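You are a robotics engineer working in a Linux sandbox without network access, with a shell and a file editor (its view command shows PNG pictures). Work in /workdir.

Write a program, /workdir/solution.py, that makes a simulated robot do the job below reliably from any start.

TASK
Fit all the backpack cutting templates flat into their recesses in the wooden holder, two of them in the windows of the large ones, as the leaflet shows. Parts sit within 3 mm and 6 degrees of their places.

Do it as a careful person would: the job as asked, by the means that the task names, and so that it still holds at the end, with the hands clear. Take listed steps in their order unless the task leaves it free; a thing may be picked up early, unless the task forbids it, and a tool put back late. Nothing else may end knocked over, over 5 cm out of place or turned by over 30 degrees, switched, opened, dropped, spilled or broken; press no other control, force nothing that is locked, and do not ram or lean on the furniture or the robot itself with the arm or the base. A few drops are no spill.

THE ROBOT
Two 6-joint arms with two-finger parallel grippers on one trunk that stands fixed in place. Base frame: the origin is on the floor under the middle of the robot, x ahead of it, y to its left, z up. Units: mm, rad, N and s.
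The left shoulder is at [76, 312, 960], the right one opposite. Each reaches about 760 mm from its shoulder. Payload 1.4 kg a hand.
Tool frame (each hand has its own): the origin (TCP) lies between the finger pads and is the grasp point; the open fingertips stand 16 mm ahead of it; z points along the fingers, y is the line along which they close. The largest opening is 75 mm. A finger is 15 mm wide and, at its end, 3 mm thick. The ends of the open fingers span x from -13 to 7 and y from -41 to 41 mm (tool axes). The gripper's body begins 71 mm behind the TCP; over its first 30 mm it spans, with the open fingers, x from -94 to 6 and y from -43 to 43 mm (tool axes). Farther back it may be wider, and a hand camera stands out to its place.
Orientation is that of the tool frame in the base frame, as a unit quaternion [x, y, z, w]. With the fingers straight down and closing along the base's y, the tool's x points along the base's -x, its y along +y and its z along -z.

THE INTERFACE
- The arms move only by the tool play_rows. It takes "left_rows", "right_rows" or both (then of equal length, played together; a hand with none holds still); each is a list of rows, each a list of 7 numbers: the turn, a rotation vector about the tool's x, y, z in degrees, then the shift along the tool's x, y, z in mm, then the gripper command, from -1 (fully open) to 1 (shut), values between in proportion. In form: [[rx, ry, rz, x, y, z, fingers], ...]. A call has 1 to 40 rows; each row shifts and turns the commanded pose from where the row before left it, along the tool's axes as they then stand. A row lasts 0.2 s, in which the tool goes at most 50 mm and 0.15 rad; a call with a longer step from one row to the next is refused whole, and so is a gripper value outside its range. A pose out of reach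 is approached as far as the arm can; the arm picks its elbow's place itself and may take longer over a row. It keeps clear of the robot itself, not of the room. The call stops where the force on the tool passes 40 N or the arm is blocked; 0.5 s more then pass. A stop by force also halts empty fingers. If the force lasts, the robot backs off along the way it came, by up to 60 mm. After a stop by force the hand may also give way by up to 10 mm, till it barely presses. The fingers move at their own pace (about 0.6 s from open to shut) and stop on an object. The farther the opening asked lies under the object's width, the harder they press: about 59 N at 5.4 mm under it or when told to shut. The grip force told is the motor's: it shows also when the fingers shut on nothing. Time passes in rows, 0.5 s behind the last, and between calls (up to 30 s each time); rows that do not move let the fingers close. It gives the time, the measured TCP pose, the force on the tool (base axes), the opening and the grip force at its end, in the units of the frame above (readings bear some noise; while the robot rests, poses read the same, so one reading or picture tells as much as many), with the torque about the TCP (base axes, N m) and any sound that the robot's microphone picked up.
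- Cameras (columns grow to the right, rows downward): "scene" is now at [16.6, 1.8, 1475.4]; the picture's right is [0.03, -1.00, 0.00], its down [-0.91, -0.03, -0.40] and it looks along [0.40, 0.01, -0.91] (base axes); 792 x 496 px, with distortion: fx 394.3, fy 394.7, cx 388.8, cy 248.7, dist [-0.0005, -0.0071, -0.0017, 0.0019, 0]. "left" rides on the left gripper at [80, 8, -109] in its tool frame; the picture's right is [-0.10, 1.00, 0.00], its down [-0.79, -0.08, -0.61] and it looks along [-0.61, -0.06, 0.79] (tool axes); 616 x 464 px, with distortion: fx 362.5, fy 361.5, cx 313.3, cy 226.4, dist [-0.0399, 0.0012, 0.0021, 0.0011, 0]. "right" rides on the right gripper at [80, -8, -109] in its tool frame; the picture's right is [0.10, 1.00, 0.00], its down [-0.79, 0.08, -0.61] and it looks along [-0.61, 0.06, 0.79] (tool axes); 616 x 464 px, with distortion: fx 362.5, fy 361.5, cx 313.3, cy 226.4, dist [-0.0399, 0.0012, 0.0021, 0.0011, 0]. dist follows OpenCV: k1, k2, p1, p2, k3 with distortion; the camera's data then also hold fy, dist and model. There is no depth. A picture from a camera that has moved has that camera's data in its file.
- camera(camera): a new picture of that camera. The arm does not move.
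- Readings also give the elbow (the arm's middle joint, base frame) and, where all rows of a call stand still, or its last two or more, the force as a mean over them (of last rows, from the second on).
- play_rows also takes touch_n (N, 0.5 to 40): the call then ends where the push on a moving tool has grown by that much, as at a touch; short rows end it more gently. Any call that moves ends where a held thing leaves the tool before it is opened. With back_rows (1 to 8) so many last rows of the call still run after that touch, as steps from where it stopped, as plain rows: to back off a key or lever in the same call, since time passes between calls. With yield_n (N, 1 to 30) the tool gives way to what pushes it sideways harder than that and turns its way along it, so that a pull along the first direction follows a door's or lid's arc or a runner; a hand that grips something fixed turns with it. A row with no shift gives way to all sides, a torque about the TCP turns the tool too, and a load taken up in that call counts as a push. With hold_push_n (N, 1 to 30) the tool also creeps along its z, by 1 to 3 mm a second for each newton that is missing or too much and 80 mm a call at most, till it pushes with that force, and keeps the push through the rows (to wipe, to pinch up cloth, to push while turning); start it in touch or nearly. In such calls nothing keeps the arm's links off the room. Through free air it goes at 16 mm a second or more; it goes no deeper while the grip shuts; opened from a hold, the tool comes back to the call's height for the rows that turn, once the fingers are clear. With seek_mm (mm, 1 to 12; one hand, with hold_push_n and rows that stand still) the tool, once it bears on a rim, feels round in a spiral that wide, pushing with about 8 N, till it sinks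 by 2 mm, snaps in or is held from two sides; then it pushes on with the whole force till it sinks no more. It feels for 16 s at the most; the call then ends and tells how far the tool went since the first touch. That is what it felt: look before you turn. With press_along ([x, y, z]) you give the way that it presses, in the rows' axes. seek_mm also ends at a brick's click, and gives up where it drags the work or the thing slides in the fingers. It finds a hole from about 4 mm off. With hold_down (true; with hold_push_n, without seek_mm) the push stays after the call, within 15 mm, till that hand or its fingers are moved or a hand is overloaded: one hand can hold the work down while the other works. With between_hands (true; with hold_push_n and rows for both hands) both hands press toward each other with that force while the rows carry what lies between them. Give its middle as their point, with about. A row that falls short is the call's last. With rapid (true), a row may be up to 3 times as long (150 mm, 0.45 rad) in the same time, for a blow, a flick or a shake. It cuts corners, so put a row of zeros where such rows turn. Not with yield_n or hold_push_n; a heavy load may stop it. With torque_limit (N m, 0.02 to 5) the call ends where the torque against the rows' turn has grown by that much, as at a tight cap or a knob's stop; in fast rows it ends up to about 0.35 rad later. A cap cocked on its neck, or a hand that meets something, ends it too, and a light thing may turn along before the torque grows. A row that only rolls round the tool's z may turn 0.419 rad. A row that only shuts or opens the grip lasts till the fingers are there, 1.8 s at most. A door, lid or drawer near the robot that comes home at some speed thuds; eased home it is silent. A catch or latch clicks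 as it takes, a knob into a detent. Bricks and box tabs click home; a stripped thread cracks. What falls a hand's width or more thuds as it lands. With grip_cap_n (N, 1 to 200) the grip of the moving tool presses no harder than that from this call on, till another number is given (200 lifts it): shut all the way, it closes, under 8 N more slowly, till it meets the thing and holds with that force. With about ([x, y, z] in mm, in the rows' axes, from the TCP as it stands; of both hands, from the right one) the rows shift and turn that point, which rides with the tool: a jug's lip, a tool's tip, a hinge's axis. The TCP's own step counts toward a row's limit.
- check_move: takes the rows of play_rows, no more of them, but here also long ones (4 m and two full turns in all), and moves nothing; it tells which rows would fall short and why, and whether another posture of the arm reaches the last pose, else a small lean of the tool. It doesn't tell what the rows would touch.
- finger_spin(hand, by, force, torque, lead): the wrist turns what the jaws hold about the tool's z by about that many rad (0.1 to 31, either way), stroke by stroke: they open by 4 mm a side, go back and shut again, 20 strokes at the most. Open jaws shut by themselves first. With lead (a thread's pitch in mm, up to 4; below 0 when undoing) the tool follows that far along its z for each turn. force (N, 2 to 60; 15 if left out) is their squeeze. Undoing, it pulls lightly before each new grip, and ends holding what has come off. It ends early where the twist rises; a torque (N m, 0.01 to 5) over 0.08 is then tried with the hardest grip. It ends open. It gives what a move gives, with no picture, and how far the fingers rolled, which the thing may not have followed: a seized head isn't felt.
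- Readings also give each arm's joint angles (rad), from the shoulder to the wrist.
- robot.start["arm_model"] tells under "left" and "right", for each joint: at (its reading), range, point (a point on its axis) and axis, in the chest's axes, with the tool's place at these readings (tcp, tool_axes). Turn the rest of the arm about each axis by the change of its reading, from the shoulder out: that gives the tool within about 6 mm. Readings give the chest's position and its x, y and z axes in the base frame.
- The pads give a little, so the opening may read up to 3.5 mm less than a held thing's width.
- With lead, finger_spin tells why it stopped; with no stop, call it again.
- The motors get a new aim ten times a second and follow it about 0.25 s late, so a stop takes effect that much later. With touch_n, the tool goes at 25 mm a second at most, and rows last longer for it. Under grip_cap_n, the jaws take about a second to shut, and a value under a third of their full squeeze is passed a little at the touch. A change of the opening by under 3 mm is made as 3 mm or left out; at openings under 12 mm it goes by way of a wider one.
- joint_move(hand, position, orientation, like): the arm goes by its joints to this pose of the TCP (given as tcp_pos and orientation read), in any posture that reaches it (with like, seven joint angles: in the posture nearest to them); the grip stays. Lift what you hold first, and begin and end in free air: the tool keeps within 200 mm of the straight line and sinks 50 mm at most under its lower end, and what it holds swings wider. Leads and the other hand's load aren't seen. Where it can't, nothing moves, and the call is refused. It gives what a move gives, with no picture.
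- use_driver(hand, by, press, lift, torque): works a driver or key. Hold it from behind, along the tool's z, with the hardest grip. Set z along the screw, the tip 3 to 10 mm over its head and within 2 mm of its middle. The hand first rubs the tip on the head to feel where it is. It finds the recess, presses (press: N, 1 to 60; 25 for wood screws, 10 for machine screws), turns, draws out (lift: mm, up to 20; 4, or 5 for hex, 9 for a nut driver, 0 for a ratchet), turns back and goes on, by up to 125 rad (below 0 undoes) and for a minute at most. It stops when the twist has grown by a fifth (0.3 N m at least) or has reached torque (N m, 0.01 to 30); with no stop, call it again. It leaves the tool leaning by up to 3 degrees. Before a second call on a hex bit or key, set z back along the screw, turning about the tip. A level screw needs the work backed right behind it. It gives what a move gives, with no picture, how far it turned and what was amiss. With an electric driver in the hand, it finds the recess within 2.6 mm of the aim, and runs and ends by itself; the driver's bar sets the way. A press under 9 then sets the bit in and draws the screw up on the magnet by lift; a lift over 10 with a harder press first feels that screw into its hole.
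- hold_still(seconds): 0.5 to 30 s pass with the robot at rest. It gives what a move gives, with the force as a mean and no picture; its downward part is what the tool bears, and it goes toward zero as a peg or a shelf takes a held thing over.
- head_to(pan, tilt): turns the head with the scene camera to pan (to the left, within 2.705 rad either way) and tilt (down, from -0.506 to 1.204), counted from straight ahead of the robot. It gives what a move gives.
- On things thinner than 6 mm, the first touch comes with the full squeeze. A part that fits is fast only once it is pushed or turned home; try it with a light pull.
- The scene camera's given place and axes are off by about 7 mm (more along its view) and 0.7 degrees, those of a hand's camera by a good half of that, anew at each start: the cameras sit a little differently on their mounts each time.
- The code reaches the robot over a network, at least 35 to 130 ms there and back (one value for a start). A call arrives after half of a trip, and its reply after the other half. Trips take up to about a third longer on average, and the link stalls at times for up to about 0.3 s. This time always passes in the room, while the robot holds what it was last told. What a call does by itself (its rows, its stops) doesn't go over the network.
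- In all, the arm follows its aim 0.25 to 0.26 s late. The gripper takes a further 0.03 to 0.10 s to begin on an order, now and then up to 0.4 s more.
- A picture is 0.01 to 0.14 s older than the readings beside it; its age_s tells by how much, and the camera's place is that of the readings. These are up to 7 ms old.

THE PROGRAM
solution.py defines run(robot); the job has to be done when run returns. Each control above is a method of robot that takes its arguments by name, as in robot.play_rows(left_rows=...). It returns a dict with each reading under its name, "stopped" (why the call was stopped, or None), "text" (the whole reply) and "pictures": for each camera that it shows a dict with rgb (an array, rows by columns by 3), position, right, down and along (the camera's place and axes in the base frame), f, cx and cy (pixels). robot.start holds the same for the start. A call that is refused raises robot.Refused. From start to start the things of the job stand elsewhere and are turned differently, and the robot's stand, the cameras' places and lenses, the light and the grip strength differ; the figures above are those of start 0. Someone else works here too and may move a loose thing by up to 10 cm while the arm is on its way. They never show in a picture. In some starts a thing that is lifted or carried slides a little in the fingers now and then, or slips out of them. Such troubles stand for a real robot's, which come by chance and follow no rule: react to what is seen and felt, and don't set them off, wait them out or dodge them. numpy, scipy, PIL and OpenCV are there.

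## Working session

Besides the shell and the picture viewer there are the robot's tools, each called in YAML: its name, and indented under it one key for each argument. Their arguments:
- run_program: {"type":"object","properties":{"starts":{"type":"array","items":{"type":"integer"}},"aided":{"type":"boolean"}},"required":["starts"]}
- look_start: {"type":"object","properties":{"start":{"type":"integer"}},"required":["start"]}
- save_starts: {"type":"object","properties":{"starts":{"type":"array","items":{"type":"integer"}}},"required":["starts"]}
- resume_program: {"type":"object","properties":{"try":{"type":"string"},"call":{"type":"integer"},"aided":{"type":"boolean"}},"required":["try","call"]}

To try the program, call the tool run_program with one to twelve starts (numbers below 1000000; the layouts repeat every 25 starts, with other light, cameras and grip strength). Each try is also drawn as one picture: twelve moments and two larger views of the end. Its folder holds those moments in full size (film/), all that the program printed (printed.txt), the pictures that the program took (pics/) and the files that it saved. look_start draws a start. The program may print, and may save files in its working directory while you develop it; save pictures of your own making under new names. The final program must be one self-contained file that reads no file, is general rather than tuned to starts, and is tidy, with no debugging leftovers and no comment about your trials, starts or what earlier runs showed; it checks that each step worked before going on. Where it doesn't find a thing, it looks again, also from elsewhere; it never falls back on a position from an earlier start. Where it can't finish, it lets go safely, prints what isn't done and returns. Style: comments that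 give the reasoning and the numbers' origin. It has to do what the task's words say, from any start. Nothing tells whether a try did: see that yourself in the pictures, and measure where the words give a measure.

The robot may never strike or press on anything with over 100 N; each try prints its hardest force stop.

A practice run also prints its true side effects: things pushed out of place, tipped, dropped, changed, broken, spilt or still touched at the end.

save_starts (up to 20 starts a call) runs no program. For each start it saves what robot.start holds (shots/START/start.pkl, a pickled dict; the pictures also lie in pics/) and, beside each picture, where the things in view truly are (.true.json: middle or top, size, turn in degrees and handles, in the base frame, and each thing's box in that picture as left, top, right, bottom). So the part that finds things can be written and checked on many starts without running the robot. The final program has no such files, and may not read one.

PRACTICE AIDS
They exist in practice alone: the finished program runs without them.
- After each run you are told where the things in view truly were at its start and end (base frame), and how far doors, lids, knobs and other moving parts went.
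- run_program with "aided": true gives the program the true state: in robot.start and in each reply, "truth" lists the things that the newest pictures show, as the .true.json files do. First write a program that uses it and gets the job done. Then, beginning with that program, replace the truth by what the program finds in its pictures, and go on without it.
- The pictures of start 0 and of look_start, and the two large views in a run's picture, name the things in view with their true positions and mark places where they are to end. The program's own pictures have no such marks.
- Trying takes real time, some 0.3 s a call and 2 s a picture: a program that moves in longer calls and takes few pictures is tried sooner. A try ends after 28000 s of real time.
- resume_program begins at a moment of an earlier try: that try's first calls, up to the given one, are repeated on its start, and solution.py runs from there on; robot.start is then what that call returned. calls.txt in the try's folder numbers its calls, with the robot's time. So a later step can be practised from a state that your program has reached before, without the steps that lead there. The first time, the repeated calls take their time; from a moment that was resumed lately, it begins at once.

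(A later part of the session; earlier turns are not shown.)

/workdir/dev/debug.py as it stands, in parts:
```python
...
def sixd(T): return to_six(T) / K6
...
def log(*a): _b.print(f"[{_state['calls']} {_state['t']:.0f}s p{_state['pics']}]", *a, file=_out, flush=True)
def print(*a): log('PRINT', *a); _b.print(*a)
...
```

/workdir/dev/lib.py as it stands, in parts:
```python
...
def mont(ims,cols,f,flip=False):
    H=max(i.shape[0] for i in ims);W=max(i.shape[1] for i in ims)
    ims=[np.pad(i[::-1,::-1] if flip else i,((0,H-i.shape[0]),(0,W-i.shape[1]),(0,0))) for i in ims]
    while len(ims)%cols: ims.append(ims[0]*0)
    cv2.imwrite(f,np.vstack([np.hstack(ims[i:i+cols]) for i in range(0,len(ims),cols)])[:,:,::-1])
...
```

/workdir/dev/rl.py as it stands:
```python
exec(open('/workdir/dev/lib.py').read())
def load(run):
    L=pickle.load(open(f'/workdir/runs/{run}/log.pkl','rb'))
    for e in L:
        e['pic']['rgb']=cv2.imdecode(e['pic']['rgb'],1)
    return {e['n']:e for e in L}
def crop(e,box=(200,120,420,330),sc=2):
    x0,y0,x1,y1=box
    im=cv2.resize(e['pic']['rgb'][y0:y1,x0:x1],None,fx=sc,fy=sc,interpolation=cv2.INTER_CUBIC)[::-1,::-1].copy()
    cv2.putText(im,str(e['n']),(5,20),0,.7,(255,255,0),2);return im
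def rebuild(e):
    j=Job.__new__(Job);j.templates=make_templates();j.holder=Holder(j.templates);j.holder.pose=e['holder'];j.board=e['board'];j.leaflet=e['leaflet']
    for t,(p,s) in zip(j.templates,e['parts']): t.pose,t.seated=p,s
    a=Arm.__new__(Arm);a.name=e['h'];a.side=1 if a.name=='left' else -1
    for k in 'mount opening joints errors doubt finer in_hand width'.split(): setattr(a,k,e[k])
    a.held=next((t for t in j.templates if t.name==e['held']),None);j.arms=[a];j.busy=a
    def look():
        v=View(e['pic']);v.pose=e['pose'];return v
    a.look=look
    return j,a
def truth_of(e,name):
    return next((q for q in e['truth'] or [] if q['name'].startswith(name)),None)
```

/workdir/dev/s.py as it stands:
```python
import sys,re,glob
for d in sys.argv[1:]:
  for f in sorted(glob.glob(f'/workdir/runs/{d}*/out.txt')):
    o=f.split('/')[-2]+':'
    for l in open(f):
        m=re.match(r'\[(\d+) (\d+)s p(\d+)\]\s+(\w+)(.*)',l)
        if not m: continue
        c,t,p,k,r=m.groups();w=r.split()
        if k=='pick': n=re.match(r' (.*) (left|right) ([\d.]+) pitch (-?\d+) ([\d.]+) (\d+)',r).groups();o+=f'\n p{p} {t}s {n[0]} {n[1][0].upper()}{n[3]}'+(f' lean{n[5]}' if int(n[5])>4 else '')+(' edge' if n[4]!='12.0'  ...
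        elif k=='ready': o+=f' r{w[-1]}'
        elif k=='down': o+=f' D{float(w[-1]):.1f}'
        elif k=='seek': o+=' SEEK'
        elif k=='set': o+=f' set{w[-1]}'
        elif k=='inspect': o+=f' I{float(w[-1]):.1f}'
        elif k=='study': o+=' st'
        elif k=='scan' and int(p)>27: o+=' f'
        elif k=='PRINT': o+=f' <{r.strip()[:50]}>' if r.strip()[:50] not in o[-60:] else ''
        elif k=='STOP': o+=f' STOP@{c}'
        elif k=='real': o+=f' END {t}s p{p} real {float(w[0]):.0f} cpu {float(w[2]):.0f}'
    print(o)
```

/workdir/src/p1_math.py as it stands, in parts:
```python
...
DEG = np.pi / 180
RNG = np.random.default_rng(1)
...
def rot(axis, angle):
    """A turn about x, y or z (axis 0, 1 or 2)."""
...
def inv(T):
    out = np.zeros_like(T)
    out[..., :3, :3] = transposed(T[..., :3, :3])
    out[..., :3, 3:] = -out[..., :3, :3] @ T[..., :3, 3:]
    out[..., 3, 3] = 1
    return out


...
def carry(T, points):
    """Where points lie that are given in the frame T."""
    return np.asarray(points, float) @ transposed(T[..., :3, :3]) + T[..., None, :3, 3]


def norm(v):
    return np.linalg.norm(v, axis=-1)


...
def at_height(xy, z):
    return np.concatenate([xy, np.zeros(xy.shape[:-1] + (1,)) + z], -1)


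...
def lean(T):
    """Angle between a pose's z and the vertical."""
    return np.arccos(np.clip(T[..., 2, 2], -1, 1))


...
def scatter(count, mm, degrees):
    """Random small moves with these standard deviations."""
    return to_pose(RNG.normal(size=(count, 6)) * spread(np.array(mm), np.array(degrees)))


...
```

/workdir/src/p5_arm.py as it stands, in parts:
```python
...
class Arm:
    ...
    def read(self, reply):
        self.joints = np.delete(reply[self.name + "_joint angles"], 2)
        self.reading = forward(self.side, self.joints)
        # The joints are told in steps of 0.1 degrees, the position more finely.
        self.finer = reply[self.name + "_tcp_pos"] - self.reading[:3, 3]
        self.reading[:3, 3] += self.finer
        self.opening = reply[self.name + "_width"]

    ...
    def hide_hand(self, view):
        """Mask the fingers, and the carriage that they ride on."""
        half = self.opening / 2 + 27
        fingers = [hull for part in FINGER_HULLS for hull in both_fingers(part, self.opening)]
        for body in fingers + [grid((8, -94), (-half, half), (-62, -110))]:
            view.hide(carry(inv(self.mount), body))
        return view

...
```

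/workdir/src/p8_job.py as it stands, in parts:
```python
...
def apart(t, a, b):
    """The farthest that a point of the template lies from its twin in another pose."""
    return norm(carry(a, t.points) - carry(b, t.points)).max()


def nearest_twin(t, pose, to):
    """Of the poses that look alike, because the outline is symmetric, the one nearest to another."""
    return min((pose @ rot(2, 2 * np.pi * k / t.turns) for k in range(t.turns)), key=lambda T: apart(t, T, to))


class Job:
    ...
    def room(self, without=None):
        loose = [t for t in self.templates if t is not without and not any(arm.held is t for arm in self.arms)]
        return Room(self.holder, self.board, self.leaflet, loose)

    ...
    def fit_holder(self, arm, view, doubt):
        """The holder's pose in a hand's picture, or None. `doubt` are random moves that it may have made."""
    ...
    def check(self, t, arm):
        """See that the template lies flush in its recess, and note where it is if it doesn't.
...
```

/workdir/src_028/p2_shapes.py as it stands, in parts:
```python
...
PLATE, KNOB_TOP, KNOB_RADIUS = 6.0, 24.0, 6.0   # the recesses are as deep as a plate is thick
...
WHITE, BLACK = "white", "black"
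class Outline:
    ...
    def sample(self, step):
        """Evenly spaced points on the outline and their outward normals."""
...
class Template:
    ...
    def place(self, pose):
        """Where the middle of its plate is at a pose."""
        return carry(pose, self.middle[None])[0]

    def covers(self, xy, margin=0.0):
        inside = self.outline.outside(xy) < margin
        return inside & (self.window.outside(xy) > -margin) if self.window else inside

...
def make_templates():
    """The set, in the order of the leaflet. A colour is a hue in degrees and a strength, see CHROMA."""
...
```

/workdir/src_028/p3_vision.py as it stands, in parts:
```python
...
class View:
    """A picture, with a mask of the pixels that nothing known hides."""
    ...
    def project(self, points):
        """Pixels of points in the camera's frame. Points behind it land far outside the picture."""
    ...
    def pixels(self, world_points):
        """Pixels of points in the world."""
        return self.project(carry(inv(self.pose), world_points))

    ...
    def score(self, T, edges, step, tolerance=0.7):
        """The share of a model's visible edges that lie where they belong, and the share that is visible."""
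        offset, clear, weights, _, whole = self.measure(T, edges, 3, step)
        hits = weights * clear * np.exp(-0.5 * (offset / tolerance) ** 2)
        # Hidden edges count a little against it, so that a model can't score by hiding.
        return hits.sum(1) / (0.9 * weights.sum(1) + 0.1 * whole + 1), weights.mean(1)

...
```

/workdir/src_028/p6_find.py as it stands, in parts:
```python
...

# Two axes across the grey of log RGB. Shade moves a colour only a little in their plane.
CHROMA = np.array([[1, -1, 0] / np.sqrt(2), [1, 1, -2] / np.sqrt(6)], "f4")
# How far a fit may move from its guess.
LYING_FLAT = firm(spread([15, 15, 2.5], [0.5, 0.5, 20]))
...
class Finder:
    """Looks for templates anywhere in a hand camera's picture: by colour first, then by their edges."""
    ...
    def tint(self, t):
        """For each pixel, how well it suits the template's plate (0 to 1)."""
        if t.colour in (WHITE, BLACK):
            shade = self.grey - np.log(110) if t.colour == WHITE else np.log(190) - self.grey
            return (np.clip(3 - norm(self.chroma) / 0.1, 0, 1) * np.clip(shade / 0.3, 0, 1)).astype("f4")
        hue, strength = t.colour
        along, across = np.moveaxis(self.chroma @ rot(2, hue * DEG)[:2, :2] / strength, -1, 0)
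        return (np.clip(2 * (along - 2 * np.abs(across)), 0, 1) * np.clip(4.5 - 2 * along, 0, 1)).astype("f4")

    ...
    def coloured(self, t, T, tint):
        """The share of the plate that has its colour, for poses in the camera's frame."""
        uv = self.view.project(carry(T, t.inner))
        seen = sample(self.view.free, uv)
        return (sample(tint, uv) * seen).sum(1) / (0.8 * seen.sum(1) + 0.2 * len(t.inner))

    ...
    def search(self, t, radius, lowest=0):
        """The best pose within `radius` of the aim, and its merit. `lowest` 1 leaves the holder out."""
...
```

```bash
cd /workdir; python dev/s.py 030_start84 | cut -c1-260; grep -n "side pocket\|again" runs/030_start84/out.txt | cut -c1-220 | sed -n '1,200p' | awk -F'p' '{print}' | tail -120 | head -70
```

```text
030_start84: st st st st st st st st
 p34 361s front panel R30: STOP@83 <front panel: the right arm was stopped: stopped in> st
 p36 384s front panel R30: D6.9 I6.5 I6.5 <front panel: it does not lie flat in its recess>
 p44 438s front panel R38: D4.8 D0.5 I0.6
 p51 490s back panel L38: set0
 p54 539s back panel R30: D6.7 I7.0 I7.0 <back panel: it does not lie flat in its recess>
 p62 608s back panel R30 lean5: D5.4 D0.5 I0.6
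 p69 657s lash patch R38 lean51: D4.5 I0.2
 p75 715s front pocket R23: D0.2 I0.2
 p81 758s left gusset R0: set0
 p84 797s left gusset R38: D5.9 I7.7 I7.5 <left gusset: it does not lie flat in its recess>
 p92 854s left gusset L38 lean12: D0.4 I0.5
 p98 913s right gusset L38: set0
 p101 944s right gusset R23: D6.3 I8.0 I8.0 <right gusset: it does not lie flat in its recess>
 p109 1004s right gusset R23 lean6: D6.6 D6.6 D0.5 I0.5
 p117 1055s left strap L0 lean13: set0
 p120 1097s left strap L38: D5.3 I8.5 I8.5 <left strap: it does not lie flat in its recess>
 p128 1153s left strap L45 lean14: set0
 p131 1187s left strap L38: D4.8 D0.1 I0.7
 p138 1238s right strap R38: set1
 p141 1280s right strap R-15: <right strap: the right arm falls short of its aim> set0
 p145 1322s right strap R23: <right strap: the right arm falls short of its aim> D5.1 D5.0 D-0.6 I0.5
 p154 1380s handle R0 lean56:
 p155 1389s handle R30: D5.6 I7.6 I7.6 <handle: it does not lie flat in its recess>
 p163 1445s handle R0 lean6: <handle: the fingers missed it>
 p164 1470s handle R0 lean5: D4.3 D4.3 D4.8 D3.6 D0.4 I0.6
 p174 1532s side pocket R-22 lean45: set0
 p177 1563s side pocket R23: D5.8 I7.0 I7.0 <side pocket: it does not lie flat in its recess>
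 p185 1615s side pocket L23 lean10: <side pocket: it is no longer there> st st f f f f f f f f f f f f f f f f f f f f f f f f f f f f f <side pocket: it is nowhere to be seen>
 p217 1815s bag floor L38: <bag floor: it lies otherwise than thought> st
 p219 1837s bag floor L38: set0
 p222 1873s bag floor R0: D6.5 I8.2 I8.1 <bag floor: it does not lie flat in its recess>
 p230 1940s bag floor R-15 lean6: D5.6 D0.7 I0.5 I0.6 I0.6 I0.6 I0.7 I0.3 I0.5 I0.4 I0.6 I0.5 I0.6 st st f f f f f f f f f f f f f f f f f f f f f f f f f f f f f <side pocket: it is nowhere to be seen> I0.6 I0.5 I0.5 I0.6 I0.3 I0.6 I0.2 I0.6 I0.5 I0.6 st st f
546:[556 1450s p164]   again 0.52 [-0.19 -0.51 -0.25 -0.17 -1.06  0.24] 0.55 [-0.3  -0.43  1.8  -0.13 -5.97  0.52]
552:[567 1478s p165]   again 0.63 [-1.85 -0.45 -0.41 -0.78  1.25  0.33] 0.69 [-1.21 -0.93  1.66 -0.36 -4.74 -1.32]
588:[599 1532s p174] pick side pocket right 0 pitch -22 12.0 45
589:[601 1536s p175]   again 0.79 [-2.86 -0.67  0.08 -2.98  1.28 -1.53] 0 False
590:[603 1540s p175]   MOVED play_rows side pocket template [ 445. -199.  772.] -60.0 42 -> [ 435. -202.  770.] -68.0 33
591:[605 1543s p175]   MOVED play_rows side pocket template [ 435. -202.  770.] -68.0 33 -> [ 437. -201.  770.] -68.0 34
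596:[614 1561s p177]   MOVED play_rows side pocket template [ 474. -302.  780.] -120.0 1 -> [ 477. -303.  780.] -120.0 0
598:[615 1563s p177] pick side pocket right 0 pitch 23 12.0 0
599:[617 1568s p178]   again 0.54 [ 0.91  6.42 -2.1   0.02  0.24  0.48] 0.55 [ 0.74  6.62 -2.33  0.1   0.35  0.56]
600:[619 1574s p178]   MOVED play_rows side pocket template [ 477. -303.  780.] -120.0 0 -> [ 481. -304.  780.] -119.0 0
601:[622 1578s p178]   MOVED play_rows side pocket template [ 481. -304.  780.] -119.0 0 -> [ 482. -307.  780.] -120.0 0
613:[632 1595s p181]   MOVED play_rows side pocket template [524.  11. 798.] -89.0 0 -> [525.  12. 796.] -90.0 9
617:[637 1604s p183]   inspect side pocket 2 0.35 0.56 marks 0.51 [-1.97  1.19  0.12 -0.27 -0.14  0.68] [ 4.23  0.2   3.62 -3.38 -9.11 -1.38] true ([526.0, 12.0, 796.0], -91.0, 9) 7.0
620:[641 1615s p185]   inspect side pocket 4 0.35 0.54 marks 0.48 [-2.08  1.21  0.11 -0.27 -0.08  0.79] [ 4.25  0.19  3.61 -3.43 -9.22 -1.5 ] true ([526.0, 12.0, 796.0], -91.0, 9) 7.02
622:[641 1615s p185] PRINT side pocket: it does not lie flat in its recess
624:[641 1615s p185] pick side pocket left 0 pitch 23 12.0 10
625:[644 1631s p186]   again 0.12 [ 2.    0.67 -0.7   2.1   1.45  0.75] 0.0 False
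627:[644 1631s p186] PRINT side pocket: it is no longer there
628:[646 1633s p187]   study side pocket 0.0 False
629:[648 1637s p188]   study side pocket 0.07 (array([514.48,   5.71, 800.8 ]), 49)
630:[651 1651s p189]   scan side pocket 0.41 (0, array([520.,   9., 782.]))
631:[653 1655s p190]   scan side pocket 0.36 (0, array([517.,   7., 783.]))
632:[656 1668s p191]   scan side pocket 0.3 (8, array([518.,   5., 782.]))
633:[659 1683s p192]   scan side pocket 0.27 (8, array([520.,   7., 784.]))
634:[662 1697s p193]   scan side pocket 0.0 False
635:[664 1700s p194]   scan side pocket 0.22 (18, array([516.,  13., 792.]))
636:[667 1713s p195]   scan side pocket 0.16 (123, array([ 558., -214.,  815.]))
637:[669 1717s p196]   scan side pocket 0.0 False
638:[671 1720s p197]   scan side pocket 0.0 False
639:[674 1730s p198]   scan side pocket 0.0 False
640:[676 1732s p199]   scan side pocket 0.0 False
641:[678 1736s p200]   scan side pocket 0.0 False
642:[680 1739s p201]   scan side pocket 0.0 False
643:[683 1749s p202]   scan side pocket 0.0 False
644:[685 1751s p203]   scan side pocket 0.0 False
645:[687 1754s p204]   scan side pocket 0.0 False
646:[690 1765s p205]   scan side pocket 0.0 False
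647:[692 1768s p206]   scan side pocket 0.0 False
648:[694 1770s p207]   scan side pocket 0.0 False
649:[696 1773s p208]   scan side pocket 0.0 False
650:[699 1781s p209]   scan side pocket 0.0 False
651:[702 1790s p210]   scan side pocket 0.0 False
652:[705 1799s p211]   scan side pocket 0.0 False
653:[707 1802s p212]   scan side pocket 0.0 False
654:[709 1804s p213]   scan side pocket 0.0 False
655:[711 1807s p214]   scan side pocket 0.0 False
656:[713 1810s p215]   scan side pocket 0.0 False
657:[715 1813s p216]   scan side pocket 0.0 False
658:[717 1815s p217]   scan side pocket 0.0 False
660:[717 1815s p217] PRINT side pocket: it is nowhere to be seen
663:[720 1830s p218]   again 0.06 [ 0.22  1.6  -1.12 -0.07 -0.01  0.13] 0.44 [-23.98 -91.07  -5.23  -0.15  -0.03  -4.36]
669:[724 1845s p220]   again 0.57 [ 1.3  -1.68 -0.19  0.44 -0.59  0.49] 0.59 [ 1.39 -1.83 -0.38  0.66 -0.81  0.81]
676:[740 1886s p223]   again 0.83 [ 2.98  6.98 -0.19 -0.18  0.23 -0.13] 0 False
699:[766 1946s p231]   again 0.75 [-0.92  0.72  1.12  0.82  1.08  0.13] 0 False
701:[772 1957s p231]   MOVED play_rows side pocket template [525.  12. 796.] -90.0 9 -> [526.  10. 796.] -90.0 9
750:[832 2105s p258]   study side pocket 0.0 False
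751:[834 2108s p259]   study side pocket 0.07 (array([511.62,   0.46, 790.11]), 11)
752:[837 2123s p260]   scan side pocket 0.33 (0, array([517.,   3., 788.]))
753:[839 2126s p261]   scan side pocket 0.31 (9, array([521.,   5., 780.]))
754:[842 2140s p262]   scan side pocket 0.19 (8, array([517.,   4., 782.]))
755:[845 2154s p263]   scan side pocket 0.29 (9, array([520.,   4., 784.]))
756:[848 2169s p264]   scan side pocket 0.0 False
757:[850 2172s p265]   scan side pocket 0.0 False
758:[853 2183s p266]   scan side pocket 0.16 (125, array([ 558., -213.,  813.]))
759:[855 2187s p267]   scan side pocket 0.0 False
760:[857 2189s p268]   scan side pocket 0.0 False
761:[860 2200s p269]   scan side pocket 0.0 False
762:[862 2202s p270]   scan side pocket 0.0 False
763:[864 2206s p271]   scan side pocket 0.0 False
764:[866 2209s p272]   scan side pocket 0.0 False
```

```bash
cd /workdir; export OMP_NUM_THREADS=1 OPENBLAS_NUM_THREADS=1; cat > dev/d5.py <<'E'
exec(open('/workdir/dev/rl.py').read())
L=load('030_start84'); ims=[]
pose=[p for (p,s),t in zip(L[186]['parts'],make_templates()) if t.name=='side pocket'][0]
for n in (184,186,187,188,189,190):
    e=L[n]; j,a=rebuild(e); v=a.hide_hand(a.look()); t=next(t for t in j.templates if t.name=='side pocket')
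    uv=v.pixels(pose[None,:3,3])[0].astype(int); x0=int(np.clip(uv[0]-100,0,416)); y0=int(np.clip(uv[1]-100,0,264))
    ims.append(crop(e,(x0,y0,x0+200,y0+200),2.5))
    f=Finder(v,j.room(t),t.place(pose)); tint=f.tint(t); T=(inv(v.pose)@pose)[None]
    p2,m=f.check(t,pose); T2=(inv(v.pose)@p2)[None]
    print(n,e['h'],'merit',round(m,2),'score',v.score(T2,t.edges,1.5),'col',f.coloured(t,T2,tint),'marks',v.score(T2,t.marks,3,1.0)[0],sixd(inv(pose)@p2))
    c=sample(f.chroma,v.project(carry(T2[0],t.inner))); c=np.median(c,0); print('   hue',np.degrees(np.arctan2(c[1],c[0])),norm(c))
    h=j.fit_holder(a,v,scatter(4000,[3,3,1],[.1,.1,.7])); print('   holder',sixd(inv(j.holder.pose)@h))
mont(ims,3,'/workdir/v/d5.png')
E
python dev/d5.py
```

```text
184 right merit 0.39 score (array([0.59]), array([0.48])) col [0.7] marks [0.52] [0.06 1.61 1.84 0.04 4.26 1.51]
   hue 15.260794 0.22914681
   holder [ 1.66  1.64  1.67  0.22  0.11 -0.09]
186 left merit 0.13 score (array([0.5]), array([0.5])) col [0.09] marks [0.56] [ 2.66  0.69 -1.76 -0.62  1.04 -0.31]
   hue 32.11476 0.32676768
   holder [ 1.68 -0.53  0.14 -0.18  0.04  0.04]
187 left merit 0.12 score (array([0.53]), array([0.55])) col [0.02] marks [0.64] [ 2.19  0.77 -1.86 -0.59 -0.41 -0.25]
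   hue 31.041224 0.3350263
   holder [ 1.31 -0.28  0.27 -0.13  0.16  0.07]
188 left merit 0.25 score (array([0.57]), array([0.52])) col [0.3] marks [0.64] [ 0.31  1.47 -1.23  0.62  1.97  0.74]
   hue 31.576899 0.3364063
   holder [ 1.44 -0.23 -0.02 -0.05  0.33  0.02]
189 right merit 0.36 score (array([0.63]), array([0.49])) col [0.78] marks [0.49] [-3.04  1.53 -1.52 -0.2   1.06  1.74]
   hue 12.559678 0.24746558
   holder [-0.62  0.58  0.37  0.13  0.14  0.21]
190 right merit 0.29 score (array([0.58]), array([0.49])) col [0.86] marks [0.41] [-2.11  1.28 -2.46 -0.13  1.23  1.44]
   hue 7.093676 0.20597367
   holder [ 0.16 -0.5  -0.07 -0.01 -0.03  0.37]
```

View /workdir/v/d5.png

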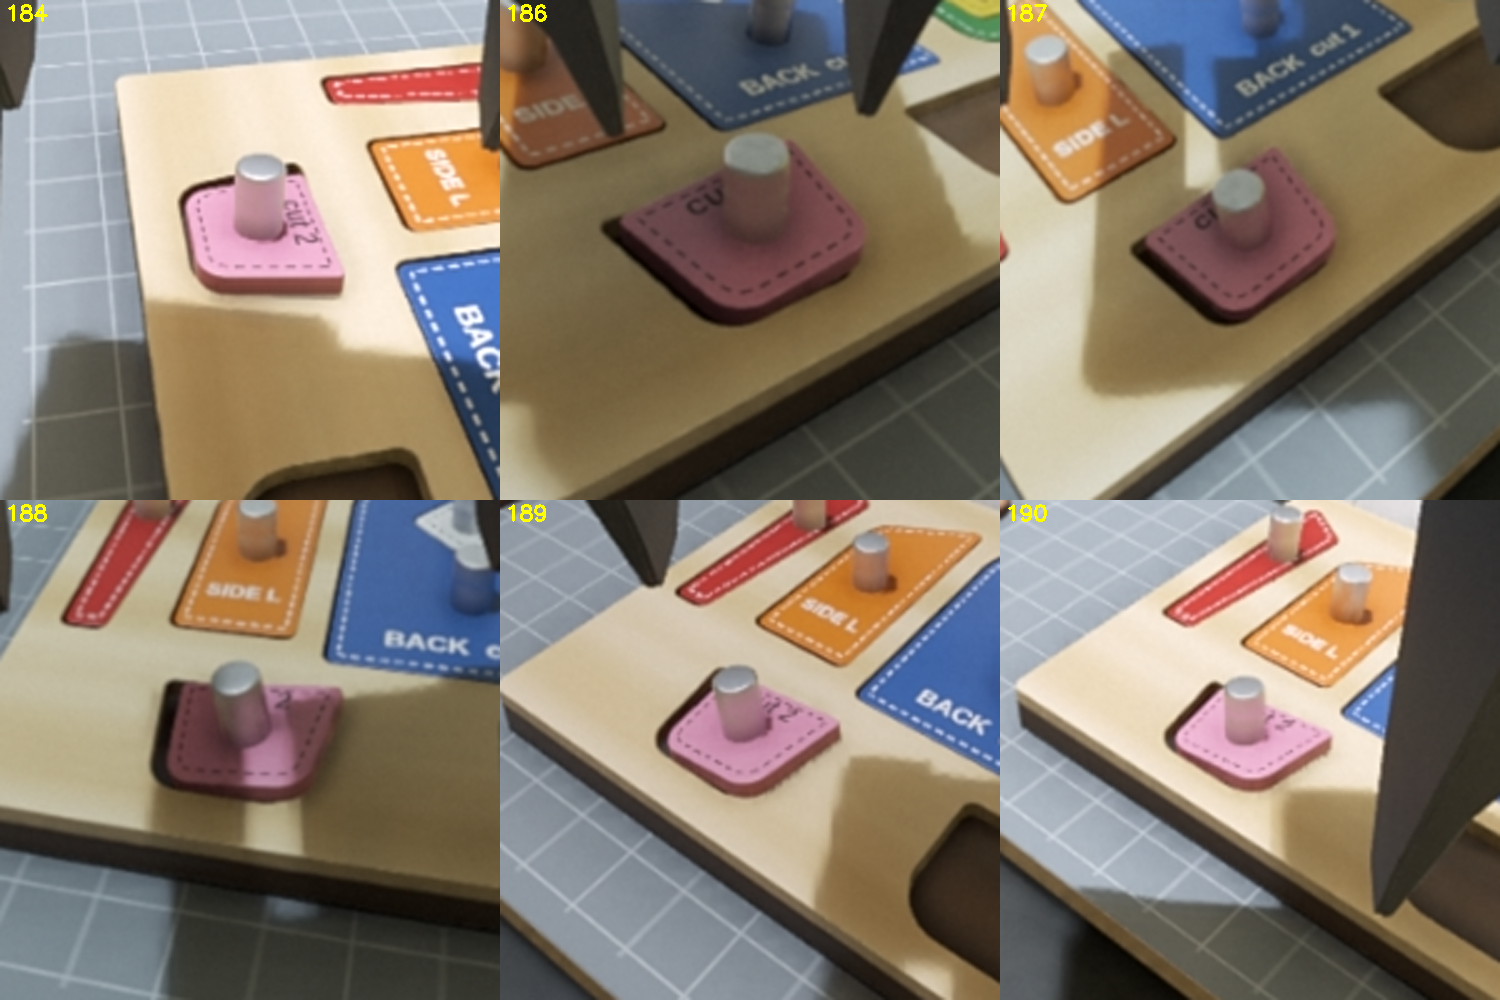

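```bash
cd /workdir; export OMP_NUM_THREADS=1 OPENBLAS_NUM_THREADS=1; ls runs/*/log.pkl | wc -l; cat > dev/c2.py <<'E'
exec(open('/workdir/dev/rl.py').read())
out=[]
for run in sys.argv[2:]:
    try: L=pickle.load(open(f'/workdir/runs/{run}/log.pkl','rb'))
    except Exception: continue
    j=None
    for e in L[12::4]:
        if e['board'] is None: continue
        e['pic']['rgb']=cv2.imdecode(e['pic']['rgb'],1)
        if j is None: j,a=rebuild(e); TT=j.templates
        j.holder.pose=e['holder'];j.board=e['board'];j.leaflet=e['leaflet']
        for t,(p,s) in zip(j.templates,e['parts']): t.pose,t.seated=p,s
        a.name=e['h'];a.side=1 if a.name=='left' else -1
        for k in 'mount opening joints errors doubt finer in_hand width'.split(): setattr(a,k,e[k])
        a.held=next((t for t in j.templates if t.name==e['held']),None)
        if a.held: continue
        v=View(e['pic']);v.pose=e['pose'];a.hide_hand(v)
        f=Finder(v,j.room(),j.holder.pose[:3,3])
        for t in j.templates:
            if t.pose is None or lean(t.pose)>0.2: continue
            xy=t.face[t.covers(t.face,-4)&(norm(t.face)>9)]
            if len(xy)<5: xy=t.face[norm(t.face)>8]
            P=carry(t.pose,at_height(xy,PLATE))
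            if norm(P[0]-v.pose[:3,3])>330: continue
            uv=v.pixels(P); ok=sample(v.free,uv)>.99
            if ok.mean()<.8: continue
            c=np.median(sample(f.chroma,uv[ok]),0); g=np.median(sample(f.grey,uv[ok]))
            out.append((run,e['n'],e['h'],t.name,t.seated,c[0],c[1],g))
        # wood, recess
        for nm,P in (('wood',j.holder.face[j.holder.shade>0]),):
            uv=v.pixels(carry(j.holder.pose,P)); ok=sample(v.free,uv)>.99
            if ok.sum()>50:
                g=sample(f.grey,uv[ok]); C=sample(f.chroma,uv[ok])
                for i in RNG.choice(len(g),3): out.append((run,e['n'],e['h'],nm,True,C[i,0],C[i,1],g[i]))
pickle.dump(out,open(sys.argv[1],'wb'))
E
R=$(ls -d runs/02[4-9]_* runs/030_* | xargs -n1 basename); echo $R | wc -w
python dev/c2.py /tmp/colA.pkl $(echo $R | tr ' ' '\n' | awk 'NR%2') & python dev/c2.py /tmp/colB.pkl $(echo $R | tr ' ' '\n' | awk 'NR%2==0'); wait
```

```text
95
43
```

```bash
cd /workdir; export OMP_NUM_THREADS=1 OPENBLAS_NUM_THREADS=1; cat > dev/c3.py <<'E'
exec(open('/workdir/dev/lib.py').read())
D=pickle.load(open('/tmp/colA.pkl','rb'))+pickle.load(open('/tmp/colB.pkl','rb'))
TT={t.name:t for t in make_templates()}
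names=np.array([d[3] for d in D]); C=np.array([d[5:8] for d in D],float); seated=np.array([d[4] for d in D])
im=np.full((1000,1000,3),255,'u1'); cols=[(0,150,0),(0,0,255),(150,150,150),(200,200,0),(255,140,0),(130,0,200),(255,0,0),(0,190,190),(0,0,0),(255,100,200),(130,80,20)]
P=lambda c:(int(500+c[0]*450),int(600-c[1]*450))
for c in C[names=='wood'][::3]: cv2.circle(im,P(c),1,(220,200,150),-1)
for (n,t),col in zip(TT.items(),cols):
    m=names==n
    for c in C[m]: cv2.circle(im,P(c),1,col,-1)
    if t.colour in (WHITE,BLACK): print(n,m.sum(),np.percentile(norm(C[m,:2]),[50,90,99]),np.exp(np.percentile(C[m,2],[1,10,50,90,99]))); continue
    hue,s=t.colour; al,ac=(C[m,:2]@rot(2,hue*DEG)[:2,:2]/s).T
    tint=np.clip(2*(al-2*np.abs(ac)),0,1)*np.clip(4.5-2*al,0,1)
    cv2.line(im,P((0,0)),P((s*np.cos(hue*DEG),s*np.sin(hue*DEG))),col,1)
    print(n,m.sum(),'tint<.3',(tint<.3).mean().round(3),'seated',(tint[seated[m]]<.3).mean().round(3),'loose',(tint[~seated[m]]<.3).mean().round(3),'hue',np.percentile(np.degrees(np.arctan2(ac,al)),[1,5,25,50,75,95,99]).round(),'al',np.percentile(al,[1,50,99]))
cv2.imwrite('/workdir/v/c3.png',im[:,:,::-1])
E
python dev/c3.py
```

```text
front panel 307 tint<.3 0.339 seated 0.392 loose 0.023 hue [-50. -46. -27. -15.  -6.   6.   8.] al [0.43 0.91 1.18]
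back panel 280 tint<.3 0.021 seated 0.021 loose 0.021 hue [-3. -2.  0.  2.  4.  6. 11.] al [0.45 1.2  2.21]
lash patch 271 [0.06 0.17 0.19] [116.64 134.5  213.62 249.33 271.95]
front pocket 292 tint<.3 0.003 seated 0.0 loose 0.014 hue [-7. -6. -3. -0.  1.  2.  3.] al [0.58 1.03 1.38]
left gusset 244 tint<.3 0.012 seated 0.0 loose 0.043 hue [-11.  -9.  -4.  -1.   2.   3.   6.] al [0.29 0.96 1.3 ]
right gusset 216 tint<.3 0.19 seated 0.225 loose 0.026 hue [-27. -26. -19. -13.   2.  24.  34.] al [0.53 1.19 1.75]
left strap 158 tint<.3 0.0 seated 0.0 loose 0.0 hue [-7. -5. -2. -1.  1.  7.  7.] al [0.73 1.1  1.27]
right strap 145 tint<.3 0.055 seated 0.044 loose 0.073 hue [-38. -18.  -5.  -1.   3.  10.  11.] al [0.26 0.81 1.15]
handle 130 [0.06 0.19 0.23] [ 50.59  64.16  83.3  155.03 204.39]
side pocket 148 tint<.3 0.338 seated 0.329 loose 0.348 hue [-26. -20.   2.   9.  27.  31.  33.] al [0.36 1.02 1.53]
bag floor 137 tint<.3 0.022 seated 0.0 loose 0.067 hue [-92.  -5.   2.   4.   5.   8.   9.] al [0.09 1.25 1.64]
```

View /workdir/v/c3.png

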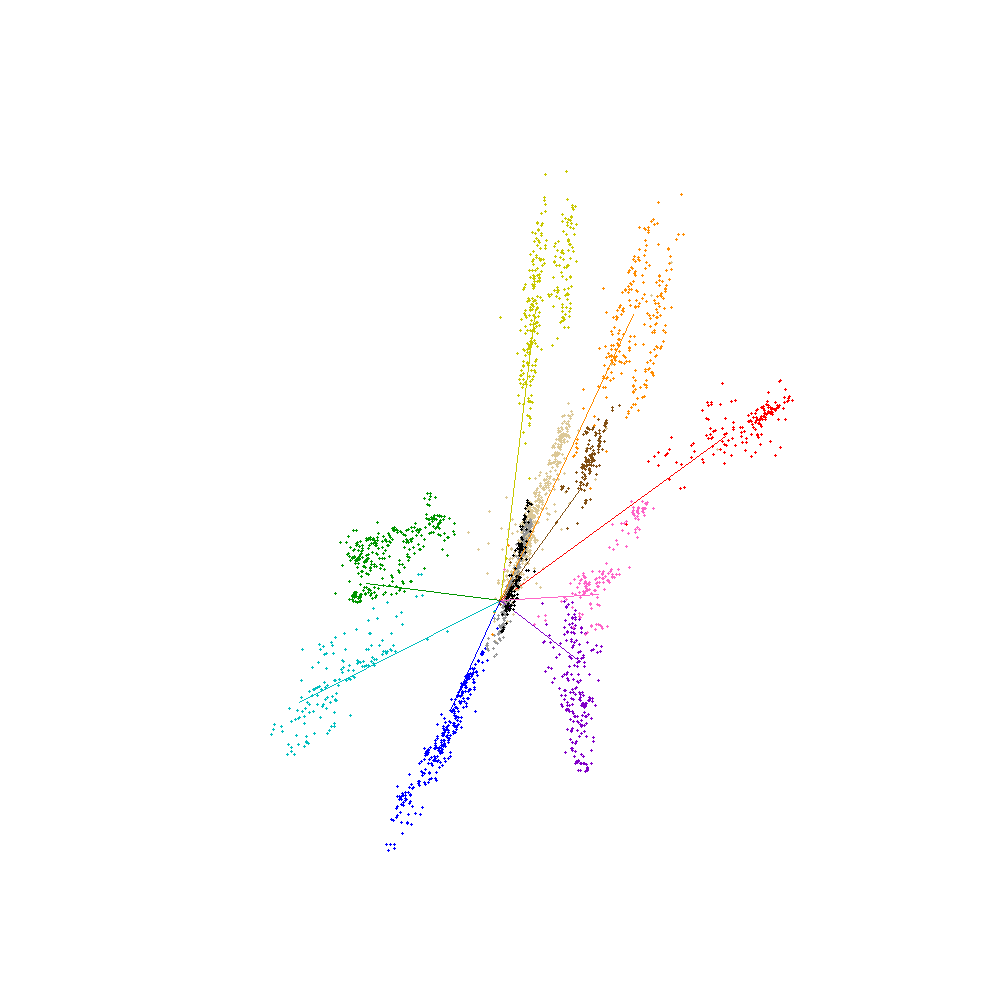

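```bash
cd /workdir; export OMP_NUM_THREADS=1 OPENBLAS_NUM_THREADS=1; cp -r src src_030; python - <<'E'
p='src/p6_find.py'; s=open(p).read()
def rep(a,b):
    global s
    assert s.count(a)==1,a
    s=s.replace(a,b)
rep('''# Two axes across the grey of log RGB. Shade moves a colour only a little in their plane.
CHROMA = np.array([[1, -1, 0] / np.sqrt(2), [1, 1, -2] / np.sqrt(6)], "f4")
''','''# Two axes across the grey of log RGB. In their plane, shade and the light thrown back by the wood move
# all colours alike: toward the hue WARM by up to 0.16, or by 0.07 the other way.
CHROMA, WARM = np.array([[1, -1, 0] / np.sqrt(2), [1, 1, -2] / np.sqrt(6)], "f4"), 72
''')
rep('''        along, across = np.moveaxis(self.chroma @ rot(2, hue * DEG)[:2, :2] / strength, -1, 0)
''','''        chroma, warm = self.chroma @ rot(2, hue * DEG)[:2, :2], rot(2, (WARM - hue) * DEG)[:2, 0]
        along, across = np.moveaxis(chroma - warm * np.clip(chroma[..., 1:] * warm[1], -0.07, 0.16), -1, 0) / strength
''')
open(p,'w').write(s)
E
cat > dev/c4.py <<'E'
exec(open('/workdir/dev/lib.py').read())
D=pickle.load(open('/tmp/colA.pkl','rb'))+pickle.load(open('/tmp/colB.pkl','rb'))
TT={t.name:t for t in make_templates()}
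names=np.array([d[3] for d in D]); C=np.array([d[5:8] for d in D],float)
f=Finder.__new__(Finder); f.chroma=C[:,:2]; f.grey=C[:,2]
others=list(TT)+['wood']
print(' '*14,*[o[:3]+o.split()[-1][:3] for o in others])
for n,t in TT.items():
    if t.colour in (WHITE,BLACK): continue
    hue,s=t.colour; al,ac=(C[:,:2]@rot(2,hue*DEG)[:2,:2]/s).T
    old=np.clip(2*(al-2*np.abs(ac)),0,1)*np.clip(4.5-2*al,0,1); new=f.tint(t)
    for v in (old,new): print(f'{n:14}',*[f'{v[names==o].mean():6.2f}' for o in others], 'miss',(v[names==n]<.3).mean().round(2))
E
python dev/c4.py; python dev/d5.py | grep merit
```

```text
               fropan bacpan laspat fropoc lefgus riggus lefstr rigstr hanhan sidpoc bagflo woowoo
front panel      0.61   0.00   0.00   0.00   0.00   0.00   0.00   0.11   0.00   0.00   0.00   0.00 miss 0.34
front panel      0.99   0.00   0.00   0.00   0.00   0.00   0.00   0.34   0.00   0.00   0.00   0.00 miss 0.0
back panel       0.00   0.93   0.02   0.00   0.00   0.00   0.00   0.00   0.00   0.00   0.00   0.00 miss 0.02
back panel       0.00   0.93   0.02   0.00   0.00   0.00   0.00   0.00   0.00   0.00   0.00   0.00 miss 0.02
front pocket     0.00   0.00   0.06   1.00   0.56   0.00   0.00   0.00   0.10   0.00   0.08   0.26 miss 0.0
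front pocket     0.00   0.00   0.06   1.00   0.50   0.00   0.00   0.00   0.09   0.00   0.05   0.24 miss 0.0
left gusset      0.00   0.00   0.14   0.70   0.98   0.00   0.03   0.00   0.14   0.00   0.75   0.46 miss 0.01
left gusset      0.00   0.00   0.14   0.66   0.98   0.00   0.05   0.00   0.14   0.00   0.77   0.46 miss 0.01
right gusset     0.00   0.00   0.01   0.00   0.00   0.72   0.00   0.00   0.02   0.04   0.00   0.00 miss 0.19
right gusset     0.00   0.00   0.05   0.00   0.00   1.00   0.00   0.00   0.09   0.65   0.00   0.01 miss 0.0
left strap       0.00   0.00   0.02   0.00   0.10   0.00   1.00   0.00   0.03   0.33   0.23   0.02 miss 0.0
left strap       0.00   0.00   0.02   0.00   0.18   0.00   1.00   0.00   0.04   0.50   0.32   0.02 miss 0.0
right strap      0.00   0.00   0.00   0.00   0.00   0.00   0.00   0.90   0.00   0.00   0.00   0.00 miss 0.06
right strap      0.31   0.00   0.00   0.00   0.00   0.00   0.00   0.96   0.00   0.00   0.00   0.00 miss 0.02
side pocket      0.00   0.00   0.01   0.00   0.00   0.06   0.00   0.00   0.02   0.62   0.00   0.00 miss 0.34
side pocket      0.00   0.00   0.06   0.00   0.00   0.26   0.11   0.00   0.10   0.99   0.02   0.02 miss 0.01
bag floor        0.00   0.00   0.22   0.03   0.30   0.00   0.31   0.00   0.21   0.12   0.98   0.58 miss 0.02
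bag floor        0.00   0.00   0.22   0.04   0.38   0.00   0.18   0.00   0.21   0.26   0.98   0.56 miss 0.02
184 right merit 0.39 score (array([0.59]), array([0.48])) col [0.96] marks [0.52] [0.06 1.61 1.84 0.04 4.26 1.51]
186 left merit 0.26 score (array([0.47]), array([0.51])) col [0.92] marks [0.64] [ 2.07  0.75 -0.79  2.15  1.43  0.71]
187 left merit 0.29 score (array([0.53]), array([0.55])) col [0.89] marks [0.64] [ 2.19  0.77 -1.86 -0.59 -0.41 -0.25]
188 left merit 0.36 score (array([0.57]), array([0.52])) col [0.95] marks [0.64] [ 0.31  1.46 -1.22  0.63  1.96  0.73]
189 right merit 0.36 score (array([0.63]), array([0.49])) col [0.95] marks [0.49] [-3.04  1.53 -1.52 -0.2   1.06  1.74]
190 right merit 0.29 score (array([0.58]), array([0.49])) col [0.99] marks [0.41] [-2.11  1.28 -2.46 -0.13  1.23  1.44]
```

```bash
cd /workdir; export OMP_NUM_THREADS=1 OPENBLAS_NUM_THREADS=1; cat > dev/c5.py <<'E'
exec(open('/workdir/dev/rl.py').read())
import re
_spots=Finder.spots
for run in sys.argv[1:]:
    L=load(run); txt=open(f'/workdir/runs/{run}/out.txt').read()
    for m in re.finditer(r'p(\d+)\]\s+inspect ([a-z ]+?) 4 .* (-?[\d.]+)\n',txt):
        n,name=int(m[1]),m[2]
        if name not in ('lash patch','handle','side pocket','bag floor','front pocket') or n+1 not in L: continue
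        pose=[p for (p,s),t in zip(L[n+1]['parts'],make_templates()) if t.name==name][0]
        o=[]
        for k in (n-3,n,n+1):
            j,a=rebuild(L[k]); t=next(t for t in j.templates if t.name==name); v=a.hide_hand(a.look())
            f=Finder(v,j.room(t),t.place(pose)+[3,3,0]); r=[round(f.check(t,pose)[1],2)]
            for aim in (0,1):
                Finder.spots=(lambda s,t,tint:[s.aim]+_spots(s,t,tint)) if aim else _spots
                p,mer=f.search(t,70); r+=[round(mer,2),None if p is None else round(apart(t,nearest_twin(t,p,pose),pose))]
            o.append(' '.join(map(str,r)))
        print(run,n,name,' | '.join(o),flush=True)
E
python dev/c5.py 030_start75 030_start83 030_start84 029_start50 029_start58 > /tmp/c5a.txt & python dev/c5.py 030_start98 030_start76 030_start85 029_start70 029_start72 029_start51 > /tmp/c5b.txt; wait; cat /tmp/c5a.txt /tmp/c5b.txt | sort -k3,4; grep -n "lash\|again" runs/030_start83/out.txt | sed -n '8,40p' | cut -c1-200
```

```text
029_start50 150 bag floor 0.67 0.67 2 0.67 2 | 0.71 0.71 2 0.71 2 | 0.55 0.37 87 0.53 2
029_start51 140 bag floor 0.95 0.95 2 0.95 2 | 0.9 0.89 2 0.89 2 | 0.93 0.94 1 0.94 1
030_start75 163 bag floor 0.78 0.72 3 0.71 3 | 0.85 0.86 3 0.88 3 | 0.79 0.79 5 0.8 4
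030_start76 143 bag floor 0.79 0.59 6 0.78 2 | 0.7 0.7 2 0.7 2 | 0.7 0.7 2 0.7 2
030_start83 179 bag floor 0.69 0.62 3 0.62 3 | 0.7 0.68 3 0.69 3 | 0.68 0.65 6 0.64 6
030_start84 230 bag floor 0.74 0.69 5 0.7 5 | 0.74 0.73 1 0.73 1 | 0.75 0.77 5 0.77 5
030_start85 132 bag floor 0.7 0.62 5 0.63 5 | 0.73 0.63 7 0.63 7 | 0.66 0.66 5 0.66 5
030_start98 154 bag floor 0.84 0.84 2 0.84 2 | 0.95 0.96 2 0.96 2 | 0.8 0.79 1 0.79 1
029_start58 67 front pocket 0.45 0.42 4 0.42 4 | 0.56 0.57 3 0.57 3 | 0.61 0.54 7 0.53 3
029_start70 82 front pocket 0.59 0.31 5 0.59 2 | 0.58 0.58 1 0.57 1 | 0.68 0.68 3 0.68 3
030_start83 88 front pocket 0.45 0.2 63 0.45 3 | 0.5 0.5 2 0.5 2 | 0.61 0.4 7 0.6 2
030_start75 137 handle 0.42 0.41 8 0.42 8 | 0.49 0.48 4 0.49 4 | 0.56 0.55 3 0.56 3
029_start50 116 handle 0.43 0.46 6 0.45 7 | 0.44 0.45 4 0.45 4 | 0.49 0.4 9 0.47 6
030_start83 158 handle 0.43 0.44 4 0.46 3 | 0.49 0.44 4 0.47 3 | 0.53 0.54 4 0.54 4
029_start70 155 handle 0.51 0.5 4 0.48 4 | 0.49 0.52 2 0.52 2 | 0.6 0.58 4 0.59 4
029_start72 132 handle 0.51 0.53 6 0.54 7 | 0.54 0.54 2 0.53 2 | 0.7 0.7 3 0.7 3
030_start84 163 handle 0.51 0.57 5 0.56 5 | 0.56 0.56 2 0.56 2 | 0.52 0.56 6 0.56 5
029_start58 154 handle 0.53 0.53 4 0.54 6 | 0.48 0.53 4 0.54 4 | 0.58 0.65 3 0.65 3
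029_start70 68 lash patch 0.29 0.25 3 0.28 6 | 0.14 0.14 2 0.14 2 | 0.71 0.67 5 0.65 5
030_start75 65 lash patch 0.3 0.3 3 0.31 3 | 0.28 0.15 11 0.29 4 | 0.36 0.38 2 0.37 2
030_start83 70 lash patch 0.32 0.32 6 0.32 6 | 0.45 0.46 4 0.46 4 | 0.19 0.0 None 0.19 4
030_start98 59 lash patch 0.4 0.4 12 0.41 5 | 0.3 0.14 79 0.29 2 | 0.54 0.52 2 0.54 2
029_start50 130 side pocket 0.35 0.36 9 0.36 9 | 0.38 0.38 5 0.38 5 | 0.39 0.43 10 0.43 10
029_start58 169 side pocket 0.33 0.32 5 0.36 5 | 0.46 0.46 3 0.46 3 | 0.63 0.63 2 0.63 2
029_start72 148 side pocket 0.45 0.45 2 0.45 2 | 0.52 0.51 4 0.52 5 | 0.73 0.74 6 0.74 6
030_start84 185 side pocket 0.43 0.44 7 0.45 7 | 0.26 0.17 71 0.26 3 | 0.26 0.25 4 0.25 2
96:[44 243s p20]   scan lash patch 0.2 (103, array([345.,  78., 751.]))
104:[47 266s p21]   scan lash patch 0.2 (111, array([354., 233., 772.]))
111:[49 277s p22]   scan lash patch 0.15 (128, array([555., 269., 773.]))
117:[51 289s p23]   scan lash patch 0.24 (76, array([589.,  73., 756.]))
122:[53 300s p24]   scan lash patch 0.33 (123, array([562., 162., 772.]))
127:[55 313s p25]   scan lash patch 0.15 (89, array([485., 196., 774.]))
131:[57 324s p26]   scan lash patch 0.22 (103, array([352., 222., 771.]))
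135:[60 340s p27]   study lash patch 0.48 (array([ 349.58, -490.15,  759.09]), 0)
136:[62 345s p28]   study lash patch 0.45 (array([ 348.88, -494.28,  756.64]), 0)
147:[76 392s p34]   again 0.78 [-0.05  1.94  1.03  0.1  -0.49 -0.29] 0 False
170:[100 451s p42]   again 0.34 [0.04 2.96 1.73 0.69 0.34 0.03] 0.0 False
187:[121 496s p48]   again 0.59 [-0.88 -2.19  2.27  0.88 -0.06 -1.42] 0.59 [-0.91 -2.25  1.42  1.98  0.6  -1.41]
211:[147 563s p56]   again 0.69 [-3.73  0.6   1.9   0.13  0.33  0.08] 0.08 [  9.35 -97.18  23.23  66.44 -64.14  71.66]
233:[168 605s p62] pick lash patch right 0 pitch -15 12.0 0
234:[170 614s p63]   again 0.64 [-1.12 -3.91  2.51 -0.14 -0.11  0.02] 0.64 [-1.13 -3.95  2.6  -0.26  0.1   0.04]
235:[175 622s p63]   MOVED play_rows lash patch template [ 359. -480.  780.] -13.0 0 -> [ 357. -480.  780.] -13.0 0
249:[185 640s p66]   MOVED play_rows lash patch template [532. -42. 798.] 2.0 2 -> [529. -42. 795.] 7.0 15
252:[190 653s p68]   inspect lash patch 2 0.22 0.54 marks 0.42 [ 1.3  -1.05 -0.1  -0.01  0.14  0.48] [-1.14  1.89  3.5   8.39  9.94  6.32] true ([529.0, -42.0, 795.0], 7.0, 15) 6.43
255:[194 664s p70]   inspect lash patch 4 0.23 0.54 marks 0.43 [ 1.35 -1.   -0.02  0.23  0.32  0.72] [-1.09  1.92  3.52  8.53  9.9   6.49] true ([529.0, -42.0, 795.0], 7.0, 15) 6.44
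257:[194 664s p70] PRINT lash patch: it does not lie flat in its recess
259:[194 664s p70] pick lash patch right 0 pitch 23 12.0 13
260:[196 670s p71]   again 0.19 [-3.68 -0.89  0.42  2.48  2.63 -0.99] 0.08 [ 95.49 -44.98  25.8   -7.11 -11.06 -22.29]
262:[196 670s p71] PRINT lash patch: it is no longer there
263:[198 675s p72]   study lash patch 0.0 False
264:[200 678s p73]   study lash patch 0.32 (array([530.45, -56.17, 770.42]), 13)
266:[202 684s p74]   study lash patch 0.47 (array([529.29, -54.23, 771.26]), 14)
269:[202 684s p74] pick lash patch right 0 pitch 23 12.0 14
270:[204 691s p75]   again 0.23 [-3.6   0.83  0.46  0.23  2.43  0.87] 0.13 [-27.46  79.21  34.41 -69.69  69.17  52.34]
286:[222 722s p80]   inspect lash patch 2 0.6 0.6 marks 0.46 [-0.7   1.73  0.16  0.16 -0.12 -0.48] [-0.69  1.82  0.2   0.45 -0.31 -0.27] true ([528.0, -43.0, 792.0], 0.0, 0) 0.21
289:[224 728s p81]   again 0.59 [ 1.1   2.85  1.78 -0.16  0.31 -0.28] 0.59 [ 1.08  2.83  1.73 -0.46  0.37 -0.29]
315:[248 780s p89]   again 0.6 [ 0.2   0.12  1.87  0.63 -0.08 -0.43] 0.6 [ 0.2   0.11  1.9   0.68 -0.1  -0.44]
334:[268 818s p95]   again 0.83 [-3.89 -1.46  1.62  0.03  0.46 -0.11] 0 False
358:[293 882s p103]   again 0.65 [ 4.45  0.08  1.65  1.67 -0.13 -0.68] 0.65 [ 4.2   0.04  1.32  3.37  1.89 -0.77]
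```

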